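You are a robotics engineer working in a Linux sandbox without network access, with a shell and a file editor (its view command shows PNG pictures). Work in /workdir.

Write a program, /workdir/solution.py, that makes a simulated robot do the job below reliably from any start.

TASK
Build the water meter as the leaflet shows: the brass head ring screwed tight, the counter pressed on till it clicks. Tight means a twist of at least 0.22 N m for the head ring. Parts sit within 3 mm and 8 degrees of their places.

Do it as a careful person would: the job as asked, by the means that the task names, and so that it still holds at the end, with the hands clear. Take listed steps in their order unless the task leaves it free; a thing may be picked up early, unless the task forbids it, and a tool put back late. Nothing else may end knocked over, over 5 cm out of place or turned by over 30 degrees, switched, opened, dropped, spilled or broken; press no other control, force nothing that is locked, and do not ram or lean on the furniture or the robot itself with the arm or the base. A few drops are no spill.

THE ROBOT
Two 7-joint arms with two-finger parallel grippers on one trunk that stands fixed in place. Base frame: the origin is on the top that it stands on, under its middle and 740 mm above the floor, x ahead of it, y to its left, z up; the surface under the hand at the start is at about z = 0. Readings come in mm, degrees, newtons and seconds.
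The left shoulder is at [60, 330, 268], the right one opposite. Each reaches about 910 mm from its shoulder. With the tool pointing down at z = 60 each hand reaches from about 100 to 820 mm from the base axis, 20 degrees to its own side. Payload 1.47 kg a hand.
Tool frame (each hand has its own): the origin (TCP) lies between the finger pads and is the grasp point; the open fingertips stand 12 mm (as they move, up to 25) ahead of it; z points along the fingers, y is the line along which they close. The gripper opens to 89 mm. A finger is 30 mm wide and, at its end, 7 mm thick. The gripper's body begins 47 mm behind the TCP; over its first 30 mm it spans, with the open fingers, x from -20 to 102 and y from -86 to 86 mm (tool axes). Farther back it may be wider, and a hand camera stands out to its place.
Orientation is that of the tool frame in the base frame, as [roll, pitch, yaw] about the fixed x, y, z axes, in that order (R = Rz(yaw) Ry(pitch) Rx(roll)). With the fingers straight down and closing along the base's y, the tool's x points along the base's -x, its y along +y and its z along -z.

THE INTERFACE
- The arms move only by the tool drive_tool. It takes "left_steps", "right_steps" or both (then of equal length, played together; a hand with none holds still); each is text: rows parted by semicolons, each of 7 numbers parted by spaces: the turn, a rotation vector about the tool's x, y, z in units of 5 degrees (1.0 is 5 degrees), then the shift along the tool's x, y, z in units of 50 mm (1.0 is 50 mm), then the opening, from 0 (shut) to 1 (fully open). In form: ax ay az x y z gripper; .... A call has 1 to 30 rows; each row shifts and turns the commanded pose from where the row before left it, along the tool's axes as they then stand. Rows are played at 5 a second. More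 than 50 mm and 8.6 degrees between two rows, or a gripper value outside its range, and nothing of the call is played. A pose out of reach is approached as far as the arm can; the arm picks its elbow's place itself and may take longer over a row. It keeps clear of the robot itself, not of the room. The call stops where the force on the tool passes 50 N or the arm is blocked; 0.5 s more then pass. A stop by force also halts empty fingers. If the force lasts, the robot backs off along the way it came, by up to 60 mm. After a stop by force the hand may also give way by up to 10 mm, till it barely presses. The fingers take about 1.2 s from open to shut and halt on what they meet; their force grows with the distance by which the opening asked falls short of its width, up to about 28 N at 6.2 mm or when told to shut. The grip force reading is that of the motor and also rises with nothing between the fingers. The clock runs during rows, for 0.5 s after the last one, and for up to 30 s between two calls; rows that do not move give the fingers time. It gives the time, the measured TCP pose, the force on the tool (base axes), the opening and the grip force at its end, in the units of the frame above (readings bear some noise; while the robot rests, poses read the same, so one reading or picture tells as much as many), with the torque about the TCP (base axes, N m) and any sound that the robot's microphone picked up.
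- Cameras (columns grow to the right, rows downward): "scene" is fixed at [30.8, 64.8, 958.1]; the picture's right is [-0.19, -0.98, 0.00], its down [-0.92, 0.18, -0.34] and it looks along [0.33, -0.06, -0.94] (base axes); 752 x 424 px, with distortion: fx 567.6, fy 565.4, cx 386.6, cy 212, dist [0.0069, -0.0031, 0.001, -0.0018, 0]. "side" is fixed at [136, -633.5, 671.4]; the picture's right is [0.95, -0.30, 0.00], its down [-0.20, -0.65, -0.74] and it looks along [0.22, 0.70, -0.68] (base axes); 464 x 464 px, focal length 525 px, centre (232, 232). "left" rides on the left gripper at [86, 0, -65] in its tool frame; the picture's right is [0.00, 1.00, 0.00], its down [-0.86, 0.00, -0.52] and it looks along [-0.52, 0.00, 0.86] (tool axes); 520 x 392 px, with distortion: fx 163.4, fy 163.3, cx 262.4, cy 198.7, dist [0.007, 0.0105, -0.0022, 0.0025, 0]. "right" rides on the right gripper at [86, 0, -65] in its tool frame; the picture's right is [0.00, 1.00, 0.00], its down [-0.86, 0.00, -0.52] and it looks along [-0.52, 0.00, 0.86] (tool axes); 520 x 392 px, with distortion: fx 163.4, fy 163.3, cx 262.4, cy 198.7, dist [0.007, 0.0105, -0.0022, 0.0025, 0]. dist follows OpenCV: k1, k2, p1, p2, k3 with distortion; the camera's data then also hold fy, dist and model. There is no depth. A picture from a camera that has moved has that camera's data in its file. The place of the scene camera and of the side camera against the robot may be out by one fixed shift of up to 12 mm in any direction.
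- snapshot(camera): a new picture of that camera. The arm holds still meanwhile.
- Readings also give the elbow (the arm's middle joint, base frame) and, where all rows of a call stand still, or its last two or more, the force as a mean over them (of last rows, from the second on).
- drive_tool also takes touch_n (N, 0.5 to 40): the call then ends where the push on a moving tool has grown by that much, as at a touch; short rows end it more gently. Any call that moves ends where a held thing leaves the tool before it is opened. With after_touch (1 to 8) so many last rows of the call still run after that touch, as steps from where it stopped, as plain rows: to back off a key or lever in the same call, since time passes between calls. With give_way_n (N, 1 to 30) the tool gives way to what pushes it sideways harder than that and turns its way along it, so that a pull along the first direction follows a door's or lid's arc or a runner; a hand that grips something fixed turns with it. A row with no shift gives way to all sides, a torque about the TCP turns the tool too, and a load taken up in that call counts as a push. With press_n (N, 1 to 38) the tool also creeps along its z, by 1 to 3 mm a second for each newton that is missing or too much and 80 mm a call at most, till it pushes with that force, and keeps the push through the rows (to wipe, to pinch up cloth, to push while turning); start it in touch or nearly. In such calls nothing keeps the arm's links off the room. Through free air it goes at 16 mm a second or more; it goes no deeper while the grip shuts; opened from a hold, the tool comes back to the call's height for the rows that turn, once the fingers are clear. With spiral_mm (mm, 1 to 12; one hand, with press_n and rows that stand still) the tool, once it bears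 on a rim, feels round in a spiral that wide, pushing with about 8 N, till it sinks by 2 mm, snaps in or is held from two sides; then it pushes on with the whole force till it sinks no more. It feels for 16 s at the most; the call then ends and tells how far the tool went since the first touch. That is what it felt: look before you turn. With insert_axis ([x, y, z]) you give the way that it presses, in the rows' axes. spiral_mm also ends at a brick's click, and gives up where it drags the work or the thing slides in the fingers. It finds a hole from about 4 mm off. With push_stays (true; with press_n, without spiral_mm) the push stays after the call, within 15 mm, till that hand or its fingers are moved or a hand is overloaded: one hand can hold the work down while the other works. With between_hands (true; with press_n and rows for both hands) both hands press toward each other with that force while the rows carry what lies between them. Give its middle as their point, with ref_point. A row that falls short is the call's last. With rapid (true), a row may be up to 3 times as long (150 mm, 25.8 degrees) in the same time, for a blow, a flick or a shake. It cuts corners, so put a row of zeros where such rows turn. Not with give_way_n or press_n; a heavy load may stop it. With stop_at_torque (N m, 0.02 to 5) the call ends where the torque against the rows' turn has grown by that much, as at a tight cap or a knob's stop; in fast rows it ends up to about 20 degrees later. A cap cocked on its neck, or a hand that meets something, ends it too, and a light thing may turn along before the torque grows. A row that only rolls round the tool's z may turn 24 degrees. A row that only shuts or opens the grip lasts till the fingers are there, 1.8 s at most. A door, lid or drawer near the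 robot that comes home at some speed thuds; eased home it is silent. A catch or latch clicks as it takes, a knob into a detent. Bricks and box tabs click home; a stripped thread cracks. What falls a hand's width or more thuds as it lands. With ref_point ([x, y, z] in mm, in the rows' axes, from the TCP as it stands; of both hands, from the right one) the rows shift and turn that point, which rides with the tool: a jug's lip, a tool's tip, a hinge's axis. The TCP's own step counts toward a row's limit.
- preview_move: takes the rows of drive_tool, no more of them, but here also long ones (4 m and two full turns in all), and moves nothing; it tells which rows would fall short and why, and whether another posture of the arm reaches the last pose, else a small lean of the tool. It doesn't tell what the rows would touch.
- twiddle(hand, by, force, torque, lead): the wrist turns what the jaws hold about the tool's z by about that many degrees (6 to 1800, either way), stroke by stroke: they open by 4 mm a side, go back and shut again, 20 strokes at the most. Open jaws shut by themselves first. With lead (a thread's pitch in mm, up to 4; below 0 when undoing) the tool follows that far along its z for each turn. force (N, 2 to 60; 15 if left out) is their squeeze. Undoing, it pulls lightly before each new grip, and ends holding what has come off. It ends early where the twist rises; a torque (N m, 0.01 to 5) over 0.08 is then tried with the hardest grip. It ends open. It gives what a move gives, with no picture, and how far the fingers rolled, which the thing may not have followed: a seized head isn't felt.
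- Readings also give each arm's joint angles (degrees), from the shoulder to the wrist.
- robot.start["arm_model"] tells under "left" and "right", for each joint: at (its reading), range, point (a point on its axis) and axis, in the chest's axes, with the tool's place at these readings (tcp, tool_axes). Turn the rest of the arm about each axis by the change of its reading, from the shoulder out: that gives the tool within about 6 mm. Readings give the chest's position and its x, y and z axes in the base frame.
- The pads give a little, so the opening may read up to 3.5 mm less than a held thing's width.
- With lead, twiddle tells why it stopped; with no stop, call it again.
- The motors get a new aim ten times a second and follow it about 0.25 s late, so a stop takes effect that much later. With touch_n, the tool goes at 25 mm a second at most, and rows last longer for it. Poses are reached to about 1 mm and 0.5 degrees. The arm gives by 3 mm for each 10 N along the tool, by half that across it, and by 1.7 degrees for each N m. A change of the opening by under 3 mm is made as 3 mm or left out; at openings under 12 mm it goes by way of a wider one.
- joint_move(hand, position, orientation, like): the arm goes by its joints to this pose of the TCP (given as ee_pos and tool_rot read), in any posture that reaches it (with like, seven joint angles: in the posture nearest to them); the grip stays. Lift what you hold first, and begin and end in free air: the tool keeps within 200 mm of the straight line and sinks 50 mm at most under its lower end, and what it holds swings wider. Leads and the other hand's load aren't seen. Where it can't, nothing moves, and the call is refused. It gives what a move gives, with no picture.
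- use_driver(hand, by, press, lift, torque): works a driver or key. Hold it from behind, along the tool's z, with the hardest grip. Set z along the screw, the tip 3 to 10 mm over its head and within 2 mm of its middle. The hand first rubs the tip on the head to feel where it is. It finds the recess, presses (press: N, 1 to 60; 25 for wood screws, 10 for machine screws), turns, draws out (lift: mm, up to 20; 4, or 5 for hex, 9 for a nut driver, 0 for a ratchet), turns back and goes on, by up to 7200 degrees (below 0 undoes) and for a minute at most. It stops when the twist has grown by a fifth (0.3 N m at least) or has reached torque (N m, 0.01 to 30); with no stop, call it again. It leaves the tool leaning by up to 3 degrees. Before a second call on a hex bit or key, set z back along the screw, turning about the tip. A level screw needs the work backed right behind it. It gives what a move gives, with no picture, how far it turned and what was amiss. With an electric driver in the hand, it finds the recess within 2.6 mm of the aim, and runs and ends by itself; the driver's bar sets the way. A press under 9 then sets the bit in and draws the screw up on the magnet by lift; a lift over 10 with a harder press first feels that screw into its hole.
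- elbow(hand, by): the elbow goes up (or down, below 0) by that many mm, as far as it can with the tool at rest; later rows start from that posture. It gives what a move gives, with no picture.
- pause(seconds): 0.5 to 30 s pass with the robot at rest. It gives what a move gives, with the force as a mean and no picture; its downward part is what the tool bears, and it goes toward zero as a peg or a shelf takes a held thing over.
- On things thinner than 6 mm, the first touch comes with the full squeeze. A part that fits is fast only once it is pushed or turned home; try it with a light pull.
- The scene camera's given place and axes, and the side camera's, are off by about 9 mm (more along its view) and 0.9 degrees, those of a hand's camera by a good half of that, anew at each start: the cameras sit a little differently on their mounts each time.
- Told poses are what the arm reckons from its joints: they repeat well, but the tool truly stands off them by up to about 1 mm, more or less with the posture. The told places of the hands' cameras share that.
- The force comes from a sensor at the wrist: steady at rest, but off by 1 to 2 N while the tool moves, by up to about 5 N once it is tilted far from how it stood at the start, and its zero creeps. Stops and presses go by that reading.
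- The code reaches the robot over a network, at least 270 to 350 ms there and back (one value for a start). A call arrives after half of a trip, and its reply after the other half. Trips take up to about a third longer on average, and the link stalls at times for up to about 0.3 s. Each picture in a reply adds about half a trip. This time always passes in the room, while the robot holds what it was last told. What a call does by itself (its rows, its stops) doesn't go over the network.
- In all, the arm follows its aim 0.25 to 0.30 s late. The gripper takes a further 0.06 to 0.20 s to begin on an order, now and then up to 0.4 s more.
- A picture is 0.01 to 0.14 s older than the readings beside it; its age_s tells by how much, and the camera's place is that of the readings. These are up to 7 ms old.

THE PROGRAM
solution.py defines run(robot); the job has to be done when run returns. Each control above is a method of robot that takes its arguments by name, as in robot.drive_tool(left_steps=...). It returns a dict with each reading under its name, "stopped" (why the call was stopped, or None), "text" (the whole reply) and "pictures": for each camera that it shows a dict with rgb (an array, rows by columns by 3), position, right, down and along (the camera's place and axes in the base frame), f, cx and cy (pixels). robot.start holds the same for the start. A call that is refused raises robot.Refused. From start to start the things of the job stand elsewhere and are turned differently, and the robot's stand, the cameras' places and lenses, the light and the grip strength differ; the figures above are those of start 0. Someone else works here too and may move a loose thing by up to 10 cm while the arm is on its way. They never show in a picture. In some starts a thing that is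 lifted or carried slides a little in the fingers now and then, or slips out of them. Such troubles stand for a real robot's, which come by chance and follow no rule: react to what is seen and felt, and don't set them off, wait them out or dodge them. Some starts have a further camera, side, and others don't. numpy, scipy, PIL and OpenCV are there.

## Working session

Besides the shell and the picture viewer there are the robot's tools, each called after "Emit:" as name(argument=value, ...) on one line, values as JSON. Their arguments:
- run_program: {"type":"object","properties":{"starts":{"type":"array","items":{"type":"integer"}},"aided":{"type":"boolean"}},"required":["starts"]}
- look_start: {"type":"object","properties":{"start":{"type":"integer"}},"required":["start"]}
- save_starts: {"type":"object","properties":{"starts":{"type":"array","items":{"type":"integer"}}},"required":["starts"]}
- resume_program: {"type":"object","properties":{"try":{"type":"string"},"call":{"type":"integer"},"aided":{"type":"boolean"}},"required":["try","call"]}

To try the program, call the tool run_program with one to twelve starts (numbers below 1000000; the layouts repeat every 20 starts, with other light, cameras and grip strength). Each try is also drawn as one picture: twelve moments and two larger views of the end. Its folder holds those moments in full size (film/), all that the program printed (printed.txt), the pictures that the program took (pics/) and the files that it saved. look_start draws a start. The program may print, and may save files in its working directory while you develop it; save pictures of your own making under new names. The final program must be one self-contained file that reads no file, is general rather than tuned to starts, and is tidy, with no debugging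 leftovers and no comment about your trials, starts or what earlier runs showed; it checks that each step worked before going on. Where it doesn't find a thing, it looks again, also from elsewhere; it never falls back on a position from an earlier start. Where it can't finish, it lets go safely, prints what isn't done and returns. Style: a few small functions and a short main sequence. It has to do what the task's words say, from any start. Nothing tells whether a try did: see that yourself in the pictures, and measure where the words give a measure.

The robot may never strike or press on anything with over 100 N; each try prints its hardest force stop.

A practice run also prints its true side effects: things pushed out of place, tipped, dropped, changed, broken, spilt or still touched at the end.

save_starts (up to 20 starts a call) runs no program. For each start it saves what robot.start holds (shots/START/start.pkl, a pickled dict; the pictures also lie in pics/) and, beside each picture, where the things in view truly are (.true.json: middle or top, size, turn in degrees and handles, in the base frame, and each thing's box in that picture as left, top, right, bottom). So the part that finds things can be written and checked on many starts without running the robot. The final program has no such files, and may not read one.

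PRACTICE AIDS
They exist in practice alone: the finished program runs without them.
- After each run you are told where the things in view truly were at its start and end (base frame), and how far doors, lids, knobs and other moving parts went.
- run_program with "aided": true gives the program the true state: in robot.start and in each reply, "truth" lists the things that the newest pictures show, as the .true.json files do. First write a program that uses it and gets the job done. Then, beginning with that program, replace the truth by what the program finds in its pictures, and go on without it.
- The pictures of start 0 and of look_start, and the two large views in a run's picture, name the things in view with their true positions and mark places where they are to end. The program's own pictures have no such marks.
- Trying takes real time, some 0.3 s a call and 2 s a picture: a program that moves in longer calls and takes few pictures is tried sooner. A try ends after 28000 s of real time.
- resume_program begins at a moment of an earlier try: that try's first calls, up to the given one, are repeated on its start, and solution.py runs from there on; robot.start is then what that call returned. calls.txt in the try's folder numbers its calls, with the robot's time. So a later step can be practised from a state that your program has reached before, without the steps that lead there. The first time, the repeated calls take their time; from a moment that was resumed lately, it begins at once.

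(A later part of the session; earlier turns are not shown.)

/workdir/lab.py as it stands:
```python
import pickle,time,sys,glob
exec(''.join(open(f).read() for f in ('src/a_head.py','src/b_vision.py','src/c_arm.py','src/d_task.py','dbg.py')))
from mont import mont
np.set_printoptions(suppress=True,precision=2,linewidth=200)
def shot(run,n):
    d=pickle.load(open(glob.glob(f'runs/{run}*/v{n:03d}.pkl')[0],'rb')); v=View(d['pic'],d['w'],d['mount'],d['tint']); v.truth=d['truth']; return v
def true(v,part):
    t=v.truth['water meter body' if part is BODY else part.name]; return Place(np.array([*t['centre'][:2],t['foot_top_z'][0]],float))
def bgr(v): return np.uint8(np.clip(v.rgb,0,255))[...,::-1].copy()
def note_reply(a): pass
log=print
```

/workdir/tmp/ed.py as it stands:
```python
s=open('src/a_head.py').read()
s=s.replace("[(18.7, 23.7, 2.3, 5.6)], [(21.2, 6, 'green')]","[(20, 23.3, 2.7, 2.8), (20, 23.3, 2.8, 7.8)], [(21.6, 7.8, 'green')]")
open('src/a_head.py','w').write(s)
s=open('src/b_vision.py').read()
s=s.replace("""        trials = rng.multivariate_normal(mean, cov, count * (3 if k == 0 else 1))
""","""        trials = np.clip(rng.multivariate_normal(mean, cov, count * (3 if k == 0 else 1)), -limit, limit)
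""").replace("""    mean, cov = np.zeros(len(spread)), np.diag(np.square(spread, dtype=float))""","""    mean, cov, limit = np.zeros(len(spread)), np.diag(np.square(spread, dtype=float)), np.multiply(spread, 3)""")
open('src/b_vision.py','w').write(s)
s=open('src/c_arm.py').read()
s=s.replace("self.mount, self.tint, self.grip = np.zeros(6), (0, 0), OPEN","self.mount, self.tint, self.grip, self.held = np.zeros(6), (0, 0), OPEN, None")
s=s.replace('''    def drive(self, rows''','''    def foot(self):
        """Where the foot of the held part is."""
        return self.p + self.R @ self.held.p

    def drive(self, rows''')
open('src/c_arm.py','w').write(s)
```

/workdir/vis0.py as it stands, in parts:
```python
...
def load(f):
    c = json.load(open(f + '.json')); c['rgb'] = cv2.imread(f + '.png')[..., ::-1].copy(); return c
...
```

```bash
cd /workdir; cat src/d_task.py
```

```text
# ---------------------------------------------------------------- the job

SURVEY = [(300, 320, 180), (300, 80, 90), (220, 150, 180), (260, 430, 180)]
FOUND, SEEN = 0.7, 0.8
RESTS = {SEAL.name: 67, HEAD.name: 41, COUNTER.name: 73}


class Cell:
    """The robot and what it knows of the table."""

    def __init__(self, robot):
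        self.robot, self.trunk = robot, np.vstack([beads(*capsule) for capsule in TRUNK])
        self.arms = [Arm(self, 'left'), Arm(self, 'right')]
        self.front, self.half_width, self.centre, self.built = 410, 630, np.zeros(3), [BODY]
        self.places, self.tried = {}, []

    def other(self, arm):
        return self.arms[arm is self.arms[0]]

    def meter(self):
        """What is built so far, as one part, and its place."""
        tubes = [(a, b, low + part.seat, high + part.seat) for part in self.built for a, b, low, high in part.tubes]
        colours = [(r, z + part.seat, colour) for part in self.built for r, z, colour in part.colours[-1:]]
        return BODY._replace(tubes=tubes, colours=BODY.colours[:1] + colours), Place(self.centre)

    def todo(self):
        return STEPS[len(self.built) - 1:]

    def top(self):
        return height(self.meter()[0])

    def obstacles(self):
        loose = [(*place.p[:2], 25, 30) for place in self.places.values()]
        return np.array(loose + [(*self.centre[:2], self.top() - 25, 28)])

    def free_arm(self, p):
        """The arm on that side of the meter, with the other one out of its way."""
        arm = self.arms[int(p[1] < self.centre[1])]
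        park(self.other(arm))
        return arm


def park(arm):
    spot = np.array([290, 490 * arm.outward, 270])
    if np.linalg.norm(arm.p - spot) > 20:
        arm.visit(spot, [90, 135, 180, 225, 270])


def survey(cell, nudge=0):
    """Looks over the whole table with both hands, and sets their cameras' mounts from the fingers."""
    views = []
    for arm in cell.arms:
        park(cell.other(arm))
        arm.set_grip(OPEN)
        pictures = []
        for x, y, yaw in SURVEY:
            arm.visit(np.array([x, y * arm.outward, 200]), [yaw * arm.outward + nudge + d for d in (-10, 0, 10)])
            pictures.append(arm.picture())
        arm.mount = np.median([find_mount(View(picture, arm.width)) for picture in pictures], 0)
        arm.tint = grey_point(pictures)
        views += [View(picture, arm.width, arm.mount, arm.tint) for picture in pictures]
        log('mount', arm.side, arm.mount, arm.tint)  #DBG
    return views


def best(places):
    return max(places, key=lambda place: place.score, default=Place(np.zeros(3)))


def loose(cell, views, part, hints=()):
    """Places where the part may be, other than those of the meter and the other parts; the likeliest first."""
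    taken = [(cell.centre, 45)] + [(place.p, 20) for name, place in cell.places.items() if name != part.name]
    found = [place for view in views for place in sightings(view, part, [cell.meter()], hints)
             if all(np.hypot(*(place.p - spot)[:2]) > radius for spot, radius in taken)]
    return sorted(found, key=lambda place: -place.score)


def set_up(cell, attempt):
    """Finds the meter's body and the loose parts, and from them the space between the leaflet and the side walls."""
    for arm in cell.arms:
        arm.go(np.array([min(arm.p[0], 380), arm.p[1], max(arm.p[2], 280)]))
    views = survey(cell, 25 * attempt)
    body = best([place for view in views for place in sightings(view, BODY)])
    compare('survey', BODY, body)  #DBG
    if body.score < FOUND:
        raise Stuck('the meter is not to be found')
    cell.centre, cell.half_width = body.p * [1, 1, 0], 840
    for part in reversed(STEPS):
        cell.places[part.name] = best(loose(cell, views, part))
        compare('survey', part, cell.places[part.name])  #DBG
    cell.front = max(cell.centre[0] + 135, *[place.p[0] + 35 for place in cell.places.values()])


def guesses(cell, part, attempt):
    """Where to look for a part: where it was seen last, then wherever new surveys show something like it."""
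    if cell.places[part.name].score > 0 and attempt not in (2, 4):
        yield cell.places[part.name]
    for _ in range(2):
        yield from loose(cell, survey(cell, rng.uniform(-40, 40)), part)[:3]


def find(cell, part, attempt):
    """Brings a hand over the loose part; gives that arm, its view and the part's place."""
    for guess in guesses(cell, part, attempt):
        arm = cell.free_arm(guess.p)
        with suppress(Stuck):
            arm.visit(guess.p * [1, 1, 0] + UP * 135)
        view = arm.look()
        place = best([place for place in loose(cell, [view], part, [guess.p]) if np.linalg.norm(place.p - guess.p) < 130])
        compare('find', part, place, [view])  #DBG
        if place.score > FOUND:
            cell.places[part.name] = place
            return arm, view, place
    raise Stuck(f'the {part.name} is not to be found')


def grip_spot(part, place):
    return place.p + place.R[:, 2] * (height(part) - part.depth)


def grips(part):
    """Ways to take a part, the best first: the tool's lean, and the TCP's offset from the grip spot in tool axes.
    The soft seal is pinched by its wall, with the corners of the fingers, so that it stays round."""
    if part.wall:
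        return [(lean, np.array([13.5, side * part.wall, 1 - tip(part.width)]))
                for lean in (-25, -35, -45, -55) for side in (1, -1)]
    return [(lean, -UP * (tip(part.width) + abs(lean) / 8)) for lean in (0, 6, -6, 12, -12, 18, -18, 25)]


def clutter(view, part, place, opening, offset):
    """For each yaw, how much the picture shows (a rim, a neighbour) where the fingers would come down."""
    sides, reach = ([np.sign(offset[1])], 12) if part.wall else ([1, -1], 18)
    feet = np.array([(x, offset[1] + side * (opening / 2 + y), 0)
                     for side in sides for y in range(-1, 12, 3) for x in range(-reach, reach + 1, 3)])
    X = feet @ facing(YAWS).transpose(0, 2, 1) + place.p + UP * max(6, height(part) - part.depth)
    return np.linalg.norm(view.sample(view.edges[0], X), axis=-1).mean(1)


def approach(cell, arm, view, part, place):
    """Chooses a grip unlike those that were tried, from which the way to the meter is short.
    Goes to a pose above and beside it, and gives its axes and offset."""
    arm.set_grip(part.width + (10 if part.wall else 16))
    onward = arm.postures(np.tile(cell.centre + UP * 125, (len(YAWS), 1, 1)), facing(YAWS, grips(part)[0][0]))[0]
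    options, cheapest = [], np.inf
    for rank, ((lean, offset), aside) in enumerate(product(grips(part), (55 * arm.roomward(place.p), UP * 35))):
        R = facing(YAWS, lean)
        p = grip_spot(part, place) + R @ offset
        trouble = 60 * rank + 1500 * clutter(view, part, place, arm.grip, offset)
        trouble += sum(500 * ((R * tried).sum((1, 2)) > 2.7) for tried in cell.tried)
        q, k, price = arm.postures(np.stack([p + aside + UP * 62, p + UP * 50, p], 1), R)
        price += trouble[k] + 4 * np.maximum(cdist(q * JOINT_WEIGHT, onward * JOINT_WEIGHT).min(1, initial=300) - 110, 0)
        options.append((q, R[k], np.tile(offset, (len(k), 1)), price))
        cheapest = price.min(initial=cheapest)
        if cheapest < trouble.min() - 330:
            break
    q, R, offsets, price = map(np.concatenate, zip(*options))
    chosen = arm.travel(q, price, floor=115)
    log('approach', arm.side, 'tried', len(options), 'trouble', trouble.min().round(), trouble.max().round(), 'price', price[chosen].round(), R[chosen][:, 2], offsets[chosen], 'room', arm.room(arm.q[None]), arm.q.round(), cdist(arm.q[None] * JOINT_WEIGHT, onward * JOINT_WEIGHT).min().round())  #DBG
    cell.tried.append(R[chosen])
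    return R[chosen], offsets[chosen]


def measure(cell, views, part, place):
    """The place of a loose part from several pictures; it is taken to be level unless a tilt fits clearly better."""
    others = [cell.meter()]
    level = fit(views, part, Place(place.p), [2.5, 2.5, 2.5, 0, 0], others)
    tilted = fit(views, part, level, [1.5, 1.5, 1.5, 6, 6], others)
    place = tilted if tilted.score > 1.2 * level.score else level
    each = [fit([view], part, place, [0.4, 0.4, 0, 0, 0], others).score for view in views]
    compare('level', part, level, views, np.round(each, 2), round(tilted.score / level.score, 2))  #DBG
    if place is tilted: compare('tilted', part, tilted)  #DBG
    if min(each) < SEEN:
        raise Stuck(f'the {part.name} has moved')
    cell.places[part.name] = place
    return place


def pick(cell, part, attempt):
    """Takes the part; gives the arm that holds it."""
    arm, view, place = find(cell, part, attempt)
    R, offset = approach(cell, arm, view, part, place)
    views = [arm.look()]
    arm.go(grip_spot(part, place) + R @ offset + UP * 50, R)
    views.append(arm.look())
    place = measure(cell, views, part, place)
    goal = grip_spot(part, place) + R @ offset
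    arm.shift(goal + UP * 35 - arm.p)
    short = arm.home_in(goal)
    log('down', (arm.p - goal).round(1))  #DBG
    if short > 1.5:
        raise Stuck(f'the fingers met something on the way to the {part.name}')
    view = arm.look()
    place = measure(cell, views + [view], part, place)
    mark('grip', cell, part)  #DBG
    arm.set_grip(0)
    arm.set_grip(0)
    x, _, z = place.R[:, 2] @ view.tool
    arm.held = Place((place.p - view.tcp) @ view.tool * [1, 0, 1] - offset * [0, 1, 0], turned([0, np.degrees(np.arctan2(x, z)), 0]))
    arm.rise(arm.p[2] + max(cell.top(), 55) + 15 - place.p[2], step=10)
    check_grip(arm, part)
    return arm


def check_grip(arm, part):
    if arm.width < 1:
        arm.held = None
        raise Stuck(f'the {part.name} slipped out')
    if abs(arm.width - part.width) > 4.5:
        raise Stuck(f'the {part.name} is not gripped as it should be')


def in_hand(arm, view, part):
    """Checks that the part is still held, and follows it if it has slid; gives its place."""
    check_grip(arm, part)
    place, pinch = view.placed(arm.held), view.tcp + view.tool @ (grip_spot(part, arm.held) * [1, 0, 1])
    same = fit([view], part, place, [0.7, 0.7, 0, 0, 0])
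    slid = fit([view], part, place, [3, 0.4, 4, 9 * bool(part.wall), 7], axes=view.tool, pivot=pinch)
    compare('same', part, same, [view]); compare('slid', part, slid, [view])  #DBG
    now = slid if slid.score > 1.3 * same.score else same
    if now.score < 0.5 or (part.wall and now is slid):
        raise Stuck(f'the {part.name} has shifted in the fingers')
    arm.held = Place((now.p - view.tcp) @ view.tool, view.tool.T @ now.R)
    return now


def find_meter(cell, view, others=()):
    """Finds the axis of what is built so far, and searches the picture if it is not where it was."""
    meter, place = cell.meter()
    found = fit([view], meter, place, [2, 2, 0, 0, 0], others)
    compare('meter', BODY, found, [view], model=meter)  #DBG
    if found.score < FOUND:
        spots = [spot * [1, 1, 0] for part in (BODY, cell.built[-1]) for spot in candidates(view, part, part.seat)]
        found = best([fit([view], meter, Place(spot), [4, 4, 0, 0, 0], others) for spot in spots])
        compare('meter2', BODY, found, [view], model=meter)  #DBG
    if found.score < FOUND:
        raise Stuck('the meter is not to be seen')
    cell.centre = found.p


def carry(cell, arm, spot, back=0):
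    """Brings the held part, upright, over the spot, or so far short of it that the camera sees the spot."""
    lean = np.degrees(np.arctan2(-arm.held.R[0, 2], -arm.held.R[2, 2]))
    R = facing(YAWS, lean)
    down = spot - R @ arm.held.p
    over = down + UP * (max(cell.top(), 55) + 15 - spot[2])
    q, _, price = arm.postures(np.stack([over - R[:, :, 0] * [back, back, 0], over, down], 1), R)
    arm.travel(q, price, floor=over[0, 2] - 8, tilt=abs(lean) + 30)


def lower(arm, part, level):
    """Lowers the held part till it touches, feeling for the way in if it meets a rim; tells whether it got home."""
    def miss():
        check_grip(arm, part)
        log('   miss', (arm.foot()[2] - level).round(1))  #DBG
        return arm.foot()[2] - level
    arm.shift(-UP * (miss() + 7), step=2, touch_n=3)
    if miss() > 3:
        arm.drive([[0] * 6] * 3, press_n=6, spiral_mm=4, insert_axis=(-arm.R[2]).tolist())
    return abs(miss()) < 5


def hang(arm, part, level):
    """Lowers the seal as far as the fingers go, round the cover's stub; from there it drops onto its seat."""
    arm.home_in(arm.p + UP * (level - arm.foot()[2]), step=2)
    check_grip(arm, part)
    log('   hang', (arm.foot()[2] - level).round(1))  #DBG
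    return arm.foot()[2] < level + 8


def insert(cell, arm, part):
    """Lines the part up with the meter by sight and sets it in."""
    for _ in range(5):
        carry(cell, arm, cell.centre + UP * part.seat, back=40)
        view = arm.look()
        now = in_hand(arm, view, part)
        find_meter(cell, view, [(part, now)])
        step = cell.centre + UP * (cell.top() + 5) - now.p
        if np.hypot(*step[:2]) < 60 and now.R[2, 2] > 0.998:
            arm.home_in(view.tcp + step, step=5)
            mark('lower', cell, part)  #DBG
            if (hang if part.wall else lower)(arm, part, RESTS.get(part.name, part.seat)):
                return
            arm.shift(UP * (cell.top() + 15 - arm.foot()[2]), step=5)
    raise Stuck(f'the {part.name} does not go in')


def release(cell, arm, part):
    truly(arm, part, 'release')  #DBG
    arm.set_grip(part.width + (4 if part.wall else 12))
    arm.held = None
    arm.rise(cell.top() + 70)


def hover(cell, arm, low, R=facing(YAWS)):
    """Brings the empty hand over the meter, with its wrist free to roll, so that it can come down to `low`."""
    q, k, price = arm.postures(np.tile(cell.centre + UP * [[[cell.top() + 75], [low]]], (len(R), 1, 1)), R)
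    return R[k[arm.travel(q, price + np.abs(q[:, 6]))]]


def in_place(cell, views, part):
    """How well the pictures show the part on its seat."""
    place = fit(views, part, Place(cell.centre + UP * part.seat), [1, 1, 1.5, 0, 0], [cell.meter()], colour_weight=1)
    compare('seated', part, place, views)  #DBG
    return place.score


def caught(cell, views):
    """The best fit of a seal that hangs aslant on the cover's flange."""
    slants = [(way, turned(np.cross(way, UP) * 27)) for way in circle(1, 0)[:, :3]]
    return best([fit(views, SEAL, Place(cell.centre - 3 * way + UP * 63 - 4 * R[:, 2], R), [1, 1, 0.7, 3, 3],
                     [cell.meter()], colour_weight=1) for way, R in slants])


def unhook(cell, arm, seal):
    """Levels the caught seal with one finger, while the other pushes it from behind to the middle, where it drops."""
    side = np.degrees(np.arctan2(-seal.R[1, 2], -seal.R[0, 2]))
    way = turned(UP * side)[:, 0]
    arm.set_grip(44)
    R = hover(cell, arm, 92, turned(np.cross(way, UP) * 6) @ facing(side + np.array([90, -90])))
    start = cell.centre - 10 * way + UP * 67.5 - R[:, 2] * tip(44)
    arm.shift(start + UP * 20 - arm.p)
    arm.home_in(start, step=1.5)
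    truly(arm, SEAL, 'level')  #DBG
    arm.shift(9 * way, step=1)
    truly(arm, SEAL, 'pushed')  #DBG
    arm.rise(cell.top() + 70)


def settle_seal(cell, arm):
    """Looks at the seal from two sides and frees it if it has caught; tells whether it is on the meter."""
    for _ in range(4):
        R = hover(cell, arm, cell.top() + 75)
        views = [arm.look()]
        hover(cell, arm, cell.top() + 75, turned(np.outer(range(120, 250, 20), UP)) @ R)
        views.append(arm.look())
        level, seal = in_place(cell, views, SEAL), caught(cell, views)
        compare('caught', SEAL, seal, views)  #DBG
        if seal.score < max(0.5, level):
            return level > 0.3
        unhook(cell, arm, seal)
    return True


def seated(cell, arm, part):
    """Looks down on the meter and tells whether the part is in its place."""
    if part is SEAL:
        return settle_seal(cell, arm)
    arm.shift(-arm.R[:, 0] * [40, 40, 0])
    return in_place(cell, [arm.look()], part) > (0.5 if part is COVER else 0.2)


def tighten(cell, arm):
    """Screws the head ring down until the twist has risen."""
    level = HEAD.seat + height(HEAD) - 15 + tip(HEAD.width)
    arm.set_grip(HEAD.width + 12)
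    hover(cell, arm, level)
    view = arm.look()
    ring = fit([view], HEAD, Place(cell.centre + UP * RESTS[HEAD.name]), [2, 2, 1.5, 0, 0])
    compare('ring', HEAD, ring, [view])  #DBG
    if arm.home_in(ring.p * [1, 1, 0] + UP * level, step=4) > 3:
        raise Stuck('the fingers do not get round the head ring')
    for _ in range(3):
        arm.read(cell.robot.twiddle(hand=arm.side, by=1500, force=20, torque=0.35, lead=1.25))
        arm.aim = arm.p, arm.R
        if 'twist' in (arm.reply['stopped'] or ''):
            break
    else:
        raise Stuck('the head ring does not get tight')
    release(cell, arm, HEAD)


def click(cell, arm):
    """Presses on the middle of the counter with the shut fingers until it clicks."""
    level = RESTS[COUNTER.name] + height(COUNTER) + tip(0)
    arm.set_grip(0)
    hover(cell, arm, level)
    view = arm.look()
    counter = fit([view], COUNTER, Place(cell.centre + UP * RESTS[COUNTER.name]), [2, 2, 1, 0, 0])
    compare('counter', COUNTER, counter, [view])  #DBG
    arm.shift((counter.p - view.tcp) * [1, 1, 0])
    arm.shift(UP * (level - 6 - arm.p[2]), step=3, touch_n=3)
    for force in (24, 31, 38):
        if 'snap' not in arm.sounds:
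            arm.drive([[0] * 6] * 6, press_n=force)
            log('pressed', force, arm.p, arm.reply[arm.side + '_ft_force'], arm.reply['text'].split('clock')[0][:300])  #DBG
    arm.aim = arm.p, arm.R
    arm.rise(cell.top() + 90)
    truly(arm, COUNTER, 'clicked')  #DBG
    if 'snap' not in arm.sounds:
        raise Stuck('the counter does not click')


def build(cell, attempt):
    """Puts the next part on the meter, unless an earlier attempt has left it there, and fastens it."""
    part = cell.todo()[0]
    mark('build', cell, part)  #DBG
    if attempt:
        arm = cell.free_arm(cell.places[part.name].p)
        hover(cell, arm, cell.top() + 75)
    if not (attempt and seated(cell, arm, part)):
        if attempt and part is HEAD:
            settle_seal(cell, arm)
        arm = pick(cell, part, attempt)
        arm.sounds = ''
        insert(cell, arm, part)
        release(cell, arm, part)
        if not seated(cell, arm, part):
            raise Stuck(f'the {part.name} does not sit in its place')
    mark('fasten', cell, part)  #DBG
    if part is HEAD:
        tighten(cell, arm)
    if part is COUNTER:
        click(cell, arm)
    cell.built.append(part)
    cell.tried.clear()
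    del cell.places[part.name]


def let_go(cell):
    """Sets a part that is still held back where it stood, and lifts the hands."""
    for arm in cell.arms:
        if arm.held:
            part = cell.todo()[0]
            with suppress(Stuck):
                carry(cell, arm, cell.places[part.name].p)
            arm.home_in(arm.p - UP * (arm.foot()[2] + 10), step=4)
            release(cell, arm, part)
        arm.rise(cell.top() + 70)


def withdraw(cell, _):
    let_go(cell)
    for arm in cell.arms:
        park(arm)


def persist(cell, step):
    """Runs a step, and starts it anew when it goes wrong; tells whether it worked in the end."""
    for attempt in range(6):
        try:
            if attempt:
                let_go(cell)
            step(cell, attempt)
            return True
        except (Stuck, cell.robot.Refused) as trouble:
            print(f'Setback: {trouble}.')
            log('STUCK', trouble)  #DBG
    return False


def run(robot):
    cell = Cell(robot)
    going = persist(cell, set_up)
    while going and cell.todo():
        going = persist(cell, build)
    persist(cell, withdraw)
    print('Not done: ' + ', '.join(part.name for part in cell.todo()) if cell.todo() else 'The meter is built.')
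```

```bash
cd /workdir; cat build.sh src/e_debug.py dbg.py res.py ed.py; cp -r src tmp/src_bak3; ./build.sh final; python -m pyflakes solution.py 2>&1 | head; wc solution.py; grep -n "DBG\|log(" solution.py | grep -v "np.log"
```

```text
#!/bin/bash
# build.sh [final]
cd /workdir
if [ "$1" = final ]; then cat src/a_head.py src/b_vision.py src/c_arm.py src/d_task.py | grep -v '#DBG' > solution.py
else cat src/a_head.py src/b_vision.py src/c_arm.py src/d_task.py dbg.py src/e_debug.py $1 > solution.py; fi
python -m py_compile solution.py && wc -l solution.py
import pickle, time
np.set_printoptions(suppress=True, precision=2, linewidth=200)
TRUTH, SHOTS, CLOCK = {}, [], [0]
def log(*a):
    with open('log.txt', 'a') as f: print(*a, file=f)
def note_reply(arm):
    r = arm.reply; CLOCK[0] = r.get('clock')
    ex = {k: r[k] for k in ('stopped', 'heard', 'fingers rolled', 'strokes') if r.get(k)}
    if r.get('truth'): note_truth(r)
    if ex: log('   *', r.get('clock'), arm.side, arm.p.round(1), 'w', arm.width, 'F', r[arm.side + '_ft_force'], str(ex).replace('the force on the tool changed by as much as was asked', 'touch').split('; the commanded')[0].replace("{'stopped': ", '')[:200])
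def note_truth(reply):
    TRUTH.clear(); TRUTH.update({t['name']: t for t in reply.get('truth', [])})
def note_picture(arm, picture):
    SHOTS.append(dict(pic=picture, w=arm.width, mount=arm.mount, tint=arm.tint, truth=dict(TRUTH), side=arm.side, aim=arm.aim))
    pickle.dump(SHOTS[-1], open(f'v{len(SHOTS):03d}.pkl', 'wb')); SHOTS[-1] = None
def compare(tag, part, place, views=(), *extra, model=None):
    t = TRUTH.get('water meter body' if part is BODY else part.name)
    mid = place.p + place.R[:, 2] * (22 if part is BODY else height(part) / 2)
    txt = f"err {(mid - t['centre']).round(1)} tt {t['tilt']}" if t else ''
    log(f'v{len(SHOTS):03d} {tag:7s}{part.name[:9]:10s} q {place.score:.2f} p {place.p.round(1)} t {np.degrees(np.arccos(np.clip(place.R[2, 2], -1, 1))):.0f}', txt, *extra)
    for i, v in enumerate(views):
        cv2.imwrite(f'o{len(SHOTS):03d}_{tag}{i}.jpg', overlay(v, model or part, place, half=90, zoom=1.5))
def mark(tag, cell, part):
    log('== mark', tag, part.name, CLOCK[0])
    state = dict(clock=CLOCK[0], front=cell.front, centre=cell.centre, built=len(cell.built), places={k: tuple(v) for k, v in cell.places.items()},
                 arms=[(a.mount, a.tint, a.grip, a.held and tuple(a.held), a.aim) for a in cell.arms], q=[a.q for a in cell.arms])
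    pickle.dump(state, open(f'state_{tag}_{STEPS.index(part)}_{CLOCK[0]:.0f}.pkl', 'wb'))
def restore(robot, state):
    cell = Cell(robot); cell.half_width = 840; cell.front, cell.centre = state['front'], state['centre']
    cell.built = ([BODY] + STEPS)[:state['built']]; cell.places = {k: Place(*v) for k, v in state['places'].items()}
    for a, (mount, tint, grip, held, aim) in zip(cell.arms, state['arms']):
        a.mount, a.tint, a.grip, a.held, a.aim = mount, tint, grip, held and Place(*held), aim
    return cell
def truly(arm, part, tag=''):
    arm.picture(); t = TRUTH.get(part.name)
    log('   true', tag, t and (t['centre'], t['foot_top_z'], t['tilt']), 'tcp', arm.p.round(1), 'w', arm.width, arm.reply[arm.side + '_gripper_force'])
def go_on(cell):
    going = True
    while going and cell.todo():
        going = persist(cell, build)
    persist(cell, withdraw)
def overlay(v, part, place, others=(), half=60, zoom=2, gamma=.6):
    E = outline(part, (v.eye - place.p) @ place.R); X = E[:, :3] @ place.R.T + place.p
    X = X[in_sight(v, X, [(part, place), *others])]
    im = (255 * (np.clip(v.rgb, 0, 255) / 255) ** gamma).astype(np.uint8)[..., ::-1].copy()
    cv2.drawContours(im, cv2.findContours(np.uint8(v.free), cv2.RETR_LIST, cv2.CHAIN_APPROX_SIMPLE)[0], -1, (0, 255, 0), 1)
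    c = np.clip(v.project(place.p + place.R[:, 2] * height(part) / 2), 0, [1039, 783]).astype(int)
    im = cv2.copyMakeBorder(im, half, half, half, half, 0)[c[1]:c[1] + 2 * half, c[0]:c[0] + 2 * half]
    im = cv2.resize(im, None, fx=zoom, fy=zoom, interpolation=cv2.INTER_CUBIC)
    for u, w in (v.project(X) - c + half + 0.5) * zoom - 0.5: im[int(np.clip(round(w), 0, len(im) - 1)), int(np.clip(round(u), 0, len(im) - 1))] = (255, 0, 255)
    cv2.putText(im, f'{part.name[:6]} {place.score:.1f} {place.p.round().astype(int)}', (2, 12), 0, .4, (0, 255, 255), 1)
    return im
# res.py RUN TAG INDEX extra.py  -> builds solution.py with STATE, prints the call to resume from
import sys,glob,pickle,re,subprocess
run,tag,idx,extra=sys.argv[1:5]
f=sorted(glob.glob(f'runs/{run}/state_{tag}_{idx}_*.pkl'))[int(sys.argv[5]) if len(sys.argv)>5 else 0]; st=pickle.load(open(f,'rb'))
open('tmp/extra.py','w').write(f'STATE = pickle.loads({pickle.dumps(st)!r})\n'+open(extra).read())
subprocess.run(['./build.sh','tmp/extra.py'])
for l in open(f'runs/{run}/calls.txt'):
    if re.search(rf"\b{st['clock']:.1f}\b",l[:40]): print(st['clock'],l[:120].rstrip())
V,A,T,H='src/b_vision.py','src/c_arm.py','src/d_task.py','src/a_head.py'
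def sub(f,a,b):
    s=open(f).read(); assert s.count(a)==1,(f,a,s.count(a)); open(f,'w').write(s.replace(a,b))
def swap(f,first,nxt,new):
    s=open(f).read(); assert s.count(first)==1,(first,s.count(first)); i=s.index(first); j=s.index(nxt,i+1) if nxt else len(s)
    open(f,'w').write(s[:i]+new+s[j:])
1003 solution.py
python3.13: No module named pyflakes
 1003  6544 48795 solution.py
```

Emit:
run_program(starts=[20,21,23,25], aided=false)

```text
start 20: the program ran to its end; ended at 697 s after 359 calls; force stops 0; side effects: none; picture: runs/060_start20/film.png
truly, at the start (base frame, mm): water meter body middle [340.0, -20.0, 22.0], turned -6.0 degrees; strainer basket middle [168.0, 192.0, 17.0], turned -122.0 degrees; measuring chamber middle [401.0, 205.0, 26.0], turned 39.0 degrees; impeller middle [259.0, 354.0, 24.0], turned 165.0 degrees; chamber cover middle [359.0, 323.0, 18.0], turned 143.0 degrees; sealing ring middle [150.0, -196.0, 4.0], turned -16.0 degrees; head ring middle [335.0, -249.0, 22.0], turned -118.0 degrees; counter middle [327.0, -329.0, 17.0], turned 171.0 degrees; meter insert tray middle [320.0, 220.0, 6.0], turned -90.0 degrees; water meter leaflet middle [607.0, 82.0, 133.0], turned -87.0 degrees; meter head tray middle [362.0, -283.0, 6.0], turned -97.0 degrees
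truly, at the end (base frame, mm): water meter body middle [340.0, -20.0, 22.0], turned -6.0 degrees; strainer basket middle [340.0, -20.0, 36.0], turned -52.0 degrees; measuring chamber middle [341.0, -20.0, 42.0], turned 30.0 degrees; impeller middle [341.0, -20.0, 50.0], turned 86.0 degrees; chamber cover middle [340.0, -20.0, 70.0], turned 71.0 degrees; sealing ring middle [340.0, -19.0, 48.0], turned -127.0 degrees; head ring middle [340.0, -20.0, 54.0], turned -79.0 degrees; counter middle [340.0, -20.0, 83.0], turned -119.0 degrees; meter head tray middle [362.0, -283.0, 6.0], turned -97.0 degrees; meter insert tray middle [320.0, 220.0, 6.0], turned -90.0 degrees
Setback: the strainer basket has moved.
The meter is built.

start 21: the program ran to its end; ended at 664 s after 330 calls; force stops 0; side effects: none; picture: runs/060_start21/film.png
truly, at the start (base frame, mm): water meter body middle [256.0, 232.0, 22.0], turned 167.0 degrees; strainer basket middle [62.0, 460.0, 17.0], turned -57.0 degrees; measuring chamber middle [290.0, 374.0, 26.0], turned -134.0 degrees; impeller middle [182.0, 406.0, 29.0], turned 47.0 degrees; chamber cover middle [411.0, 353.0, 13.0], turned 132.0 degrees; sealing ring middle [220.0, 9.0, 9.0], turned 20.0 degrees; head ring middle [299.0, -141.0, 22.0], turned 161.0 degrees; counter middle [377.0, -123.0, 17.0], turned 27.0 degrees; water meter leaflet middle [562.0, 254.0, 133.0], turned -93.0 degrees; meter insert tray middle [270.0, 470.0, 6.0], turned -90.0 degrees; meter head tray middle [289.0, -55.0, 6.0], turned -81.0 degrees
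truly, at the end (base frame, mm): water meter body middle [256.0, 232.0, 22.0], turned 167.0 degrees; strainer basket middle [255.0, 232.0, 36.0], turned 62.0 degrees; measuring chamber middle [255.0, 232.0, 42.0], turned 178.0 degrees; impeller middle [255.0, 232.0, 50.0], turned -58.0 degrees; chamber cover middle [255.0, 232.0, 70.0], turned 115.0 degrees; sealing ring middle [256.0, 232.0, 48.0], turned 25.0 degrees; head ring middle [256.0, 232.0, 54.0], turned 74.0 degrees; counter middle [255.0, 232.0, 83.0], turned 94.0 degrees; meter insert tray middle [270.0, 470.0, 6.0], turned -90.0 degrees; water meter leaflet middle [562.0, 254.0, 133.0], turned -93.0 degrees
Setback: the counter has moved.
The meter is built.

start 23: the program ran to its end; ended at 787 s after 424 calls; force stops 0; side effects: none; picture: runs/060_start23/film.png
truly, at the start (base frame, mm): water meter body middle [353.0, -117.0, 22.0], turned -163.0 degrees; strainer basket middle [279.0, 51.0, 22.0], turned -88.0 degrees; measuring chamber middle [340.0, 121.0, 26.0], turned -20.0 degrees; impeller middle [119.0, 46.0, 24.0], turned -71.0 degrees; chamber cover middle [393.0, 5.0, 18.0], turned -138.0 degrees; sealing ring middle [255.0, -316.0, 9.0], turned -55.0 degrees; head ring middle [375.0, -395.0, 22.0], turned -26.0 degrees; counter middle [294.0, -438.0, 17.0], turned -49.0 degrees; water meter leaflet middle [615.0, -215.0, 133.0], turned -87.0 degrees; meter head tray middle [313.0, -386.0, 6.0], turned -91.0 degrees; meter insert tray middle [325.0, 107.0, 6.0], turned -88.0 degrees
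truly, at the end (base frame, mm): water meter body middle [353.0, -116.0, 22.0], turned -163.0 degrees; strainer basket middle [353.0, -116.0, 36.0], turned -98.0 degrees; measuring chamber middle [352.0, -116.0, 42.0], turned -63.0 degrees; chamber cover middle [353.0, -116.0, 70.0], turned -141.0 degrees; sealing ring middle [353.0, -116.0, 48.0], turned -149.0 degrees; head ring middle [353.0, -116.0, 54.0], turned -8.0 degrees; counter middle [353.0, -116.0, 83.0], turned 61.0 degrees; meter head tray middle [313.0, -386.0, 6.0], turned -91.0 degrees
Setback: the meter is not to be seen.
The meter is built.

start 25: the program ran to its end; ended at 1134 s after 563 calls; force stops 0; side effects: none; picture: runs/060_start25/film.png
truly, at the start (base frame, mm): water meter body middle [267.0, -72.0, 22.0], turned -34.0 degrees; strainer basket middle [129.0, 239.0, 17.0], turned -65.0 degrees; measuring chamber middle [281.0, 209.0, 26.0], turned -171.0 degrees; impeller middle [227.0, 238.0, 29.0], turned -73.0 degrees; chamber cover middle [312.0, 134.0, 18.0], turned 110.0 degrees; sealing ring middle [161.0, -328.0, 9.0], turned -107.0 degrees; head ring middle [242.0, -224.0, 22.0], turned 109.0 degrees; counter middle [279.0, -381.0, 17.0], turned 77.0 degrees; water meter leaflet middle [553.0, -119.0, 133.0], turned -94.0 degrees; meter insert tray middle [286.0, 162.0, 6.0], turned -89.0 degrees; meter head tray middle [241.0, -313.0, 6.0], turned -93.0 degrees
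truly, at the end (base frame, mm): water meter body middle [265.0, -71.0, 22.0], turned -34.0 degrees; measuring chamber middle [266.0, -70.0, 42.0], turned 95.0 degrees; impeller middle [266.0, -70.0, 50.0], turned -119.0 degrees; chamber cover middle [266.0, -70.0, 70.0], turned 73.0 degrees; sealing ring middle [266.0, -71.0, 48.0], turned 23.0 degrees; head ring middle [265.0, -71.0, 54.0], turned 149.0 degrees; counter middle [266.0, -70.0, 83.0], turned 107.0 degrees; meter head tray middle [241.0, -313.0, 6.0], turned -93.0 degrees; meter insert tray middle [286.0, 162.0, 6.0], turned -89.0 degrees
Setback: the strainer basket slipped out.
Setback: the strainer basket does not go in.
Setback: the sealing ring has shifted in the fingers.
Setback: the sealing ring slipped out.
Setback: the sealing ring slipped out.
The meter is built.
```

```bash
cd /workdir; cp solution.py tmp/fallback_060.py; ls runs | tail -6; ls runs/060_start25 runs/060_start25/film | head -40; ls runs/060_start25/pics | wc -l; grep -n -i "slip\|left the\|thud\|stopped" runs/060_start25/calls.txt | cut -c1-220 | head -40; head -5 runs/060_start25/calls.txt | cut -c1-300
```

```text
059_start18
059_start19
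060_start20
060_start21
060_start23
060_start25
runs/060_start25:
calls.txt
film
film.png
pics
printed.txt
solution.py

runs/060_start25/film:
00_0s.png
01_37s.png
02_94s.png
03_118s.png
04_170s.png
05_254s.png
06_369s.png
07_510s.png
08_699s.png
09_821s.png
10_960s.png
11_1134s.png
188
1 0.9 s drive_tool
2 1.9 s drive_tool
3 3.9 s joint_move
4 6.2 s joint_move
5 7.2 s drive_tool
```

View /workdir/runs/060_start25/film.png

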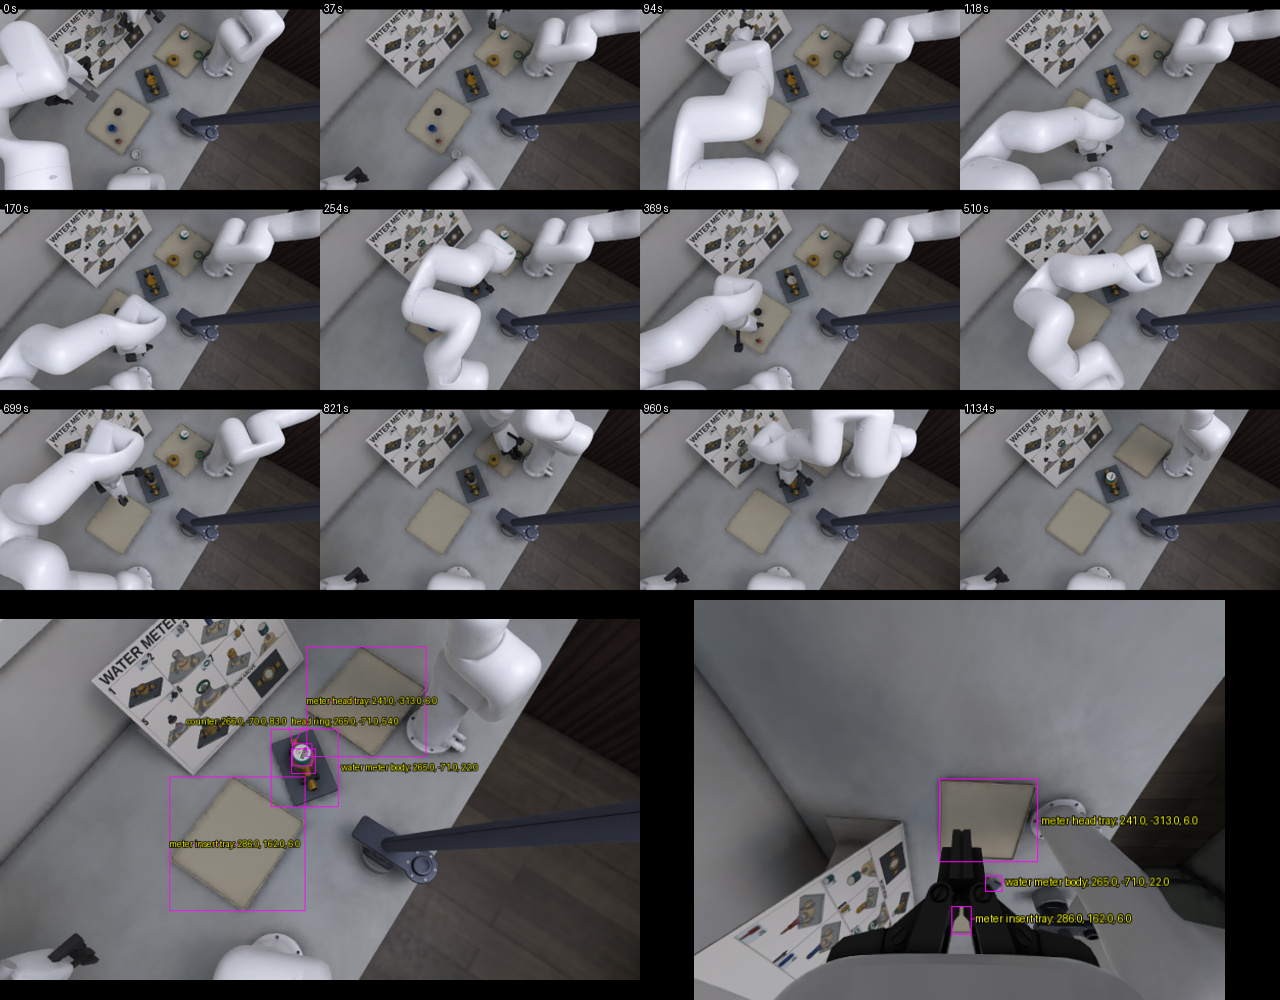

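```bash
cd /workdir; ls runs/060_start25/pics | grep png | tr '\n' ' '; echo; cat th.py; grep -n snapshot runs/060_start25/calls.txt | awk -F: '{print $2}' | awk '{printf "%s@%s ", $1,$2}'
```

```text
000_left.png 000_right.png 000_scene.png 000_side.png 011_left.png 015_left.png 019_left.png 022_left.png 029_right.png 032_right.png 036_right.png 039_right.png 047_left.png 064_left.png 068_left.png 074_left.png 086_left.png 092_left.png 103_left.png 107_left.png 112_left.png 121_left.png 136_left.png 147_left.png 150_left.png 163_left.png 188_left.png 193_left.png 198_left.png 201_left.png 209_left.png 217_left.png 225_left.png 231_left.png 235_left.png 238_left.png 250_left.png 257_left.png 266_left.png 270_left.png 274_left.png 277_left.png 285_left.png 291_left.png 294_left.png 307_left.png 316_right.png 320_right.png 323_right.png 331_right.png 338_right.png 356_right.png 360_right.png 365_right.png 370_right.png 373_right.png 380_right.png 389_right.png 393_right.png 401_left.png 407_left.png 411_left.png 414_left.png 419_right.png 422_right.png 425_right.png 428_right.png 432_right.png 436_right.png 439_right.png 446_right.png 457_right.png 461_right.png 465_right.png 471_right.png 474_right.png 480_right.png 486_right.png 499_right.png 502_right.png 506_right.png 520_right.png 523_right.png 530_right.png 537_right.png 547_right.png 551_right.png 569_right.png 573_right.png 576_right.png 583_right.png 590_right.png 605_right.png 609_right.png 
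exec(open('lab.py').read())
def crop(v,c,half=int(__import__("os").environ.get("H",90)),zoom=162/int(__import__("os").environ.get("H",90)),gamma=.7):
    im=(255*(np.clip(v.rgb,0,255)/255)**gamma).astype(np.uint8)[...,::-1]
    c=np.clip(v.project(np.array(c,float)),0,[1039,783]).astype(int)
    im=cv2.copyMakeBorder(im,half,half,half,half,0)[c[1]:c[1]+2*half,c[0]:c[0]+2*half]
    return cv2.resize(im,None,fx=zoom,fy=zoom,interpolation=cv2.INTER_CUBIC)
ims=[]
for a in sys.argv[1:]:
    if '_' in a: run=a; continue
    n=int(a); v=shot(run,n); b=v.truth.get('water meter body',{'centre':[0,0,0]})['centre']
    c=v.tcp+v.tool@[0,0,35]
    if np.hypot(*(v.tcp-b)[:2])<70: c=[b[0],b[1],68]
    im=crop(v,c); cv2.putText(im,f'{run} {n}',(2,14),0,.5,(0,255,255),1); ims.append(im)
while len(ims)%4: ims.append(ims[0]*0)
cv2.imwrite('tmp/a.png',np.vstack([np.hstack(ims[i:i+4]) for i in range(0,len(ims),4)]))
9@14.0 12@18.6 15@23.7 18@27.4 23@37.0 26@41.5 29@46.6 32@50.3 37@81.2 50@108.5 53@111.8 58@120.0 68@135.7 73@142.6 82@167.3 85@170.5 90@178.8 97@192.9 110@229.3 119@261.0 122@264.6 133@298.9 155@349.3 160@356.6 165@364.1 168@367.3 175@377.8 182@390.5 190@405.3 195@412.0 199@418.2 202@421.4 213@436.4 220@448.2 228@463.7 232@469.2 236@475.2 239@478.6 246@489.0 252@498.8 255@503.8 267@537.1 275@551.2 279@561.2 282@564.6 289@574.9 296@586.8 313@614.4 317@621.4 321@629.3 326@643.3 329@646.5 336@657.0 344@669.9 348@676.4 356@689.2 361@700.2 365@709.2 368@712.9 373@721.7 376@725.9 379@730.3 382@734.1 385@740.2 389@753.1 392@756.3 399@766.5 409@782.3 413@788.8 417@797.4 423@810.9 426@814.0 431@822.1 437@833.0 450@855.6 453@860.9 456@865.7 470@895.6 473@898.9 480@909.4 486@920.5 496@939.3 500@946.9 516@1057.4 520@1063.4 523@1066.6 530@1076.9 536@1088.2 551@1111.9 555@1117.7 
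```

```bash
cd /workdir; cat > pm.py <<'E'
# pm.py RUN n n n ... : montage of the program's pictures (middle crop)
import sys,glob,cv2,numpy as np,json
run=sys.argv[1]; ims=[]
for a in sys.argv[2:]:
    f=glob.glob(f'runs/{run}/pics/{int(a):03d}_*.png')[0]; im=cv2.imread(f)[60:300,140:380]
    im=cv2.resize((255*(im/255)**.7).astype(np.uint8),(320,320),interpolation=cv2.INTER_CUBIC)
    j=json.load(open(f[:-4]+'.json')); cv2.putText(im,f"{a} {np.round(j['position']).astype(int)}",(2,14),0,.5,(0,255,255),1); ims.append(im)
while len(ims)%4: ims.append(ims[0]*0)
cv2.imwrite('tmp/a.png',np.vstack([np.hstack(ims[i:i+4]) for i in range(0,len(ims),4)]))
E
python pm.py 060_start25 47 64 68 74 86 92 103 107 112 121 136 147 150 163 188 193; sed -n 56,166p runs/060_start25/calls.txt | awk '{printf "%s@%s:%s ", $1,$2,substr($4,1,5)}'
```

```text
56@118.4:pause 57@119.7:pause 58@120.0:snaps 59@122.3:drive 60@123.3:drive 61@125.2:drive 62@126.4:drive 63@127.8:drive 64@130.5:joint 65@132.9:joint 66@134.2:drive 67@135.4:pause 68@135.7:snaps 69@137.6:drive 70@139.4:joint 71@141.0:joint 72@142.3:pause 73@142.6:snaps 74@145.1:drive 75@152.6:joint 76@154.8:joint 77@157.0:joint 78@160.7:joint 79@164.5:joint 80@165.8:joint 81@167.1:pause 82@167.3:snaps 83@169.0:drive 84@170.3:pause 85@170.5:snaps 86@172.2:drive 87@176.0:drive 88@177.2:pause 89@178.5:pause 90@178.8:snaps 91@181.1:drive 92@182.1:drive 93@184.5:drive 94@188.4:joint 95@191.4:joint 96@192.7:pause 97@192.9:snaps 98@195.9:drive 99@197.2:pause 100@198.2:drive 101@199.5:pause 102@200.5:drive 103@201.7:pause 104@203.8:drive 105@222.6:drive 106@225.0:drive 107@226.4:drive 108@227.7:joint 109@229.0:pause 110@229.3:snaps 111@232.3:drive 112@233.5:pause 113@237.1:drive 114@254.4:drive 115@256.6:drive 116@258.1:drive 117@259.4:joint 118@260.7:pause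 119@261.0:snaps 120@263.1:joint 121@264.3:pause 122@264.6:snaps 123@267.8:drive 124@269.1:pause 125@270.1:drive 126@271.3:pause 127@274.9:drive 128@292.3:drive 129@294.5:drive 130@296.1:drive 131@297.3:joint 132@298.6:pause 133@298.9:snaps 134@302.1:drive 135@303.4:pause 136@304.4:drive 137@305.6:pause 138@306.6:drive 139@307.9:pause 140@308.9:drive 141@310.2:pause 142@313.8:drive 143@331.2:drive 144@333.4:drive 145@335.6:drive 146@336.8:pause 147@338.0:drive 148@339.3:pause 149@340.7:drive 150@341.9:drive 151@343.6:drive 152@346.6:joint 153@347.8:drive 154@349.1:pause 155@349.3:snaps 156@351.0:drive 157@353.0:joint 158@355.0:joint 159@356.3:pause 160@356.6:snaps 161@358.6:drive 162@361.1:joint 163@362.6:joint 164@363.8:pause 165@364.1:snaps 166@365.8:drive 
```

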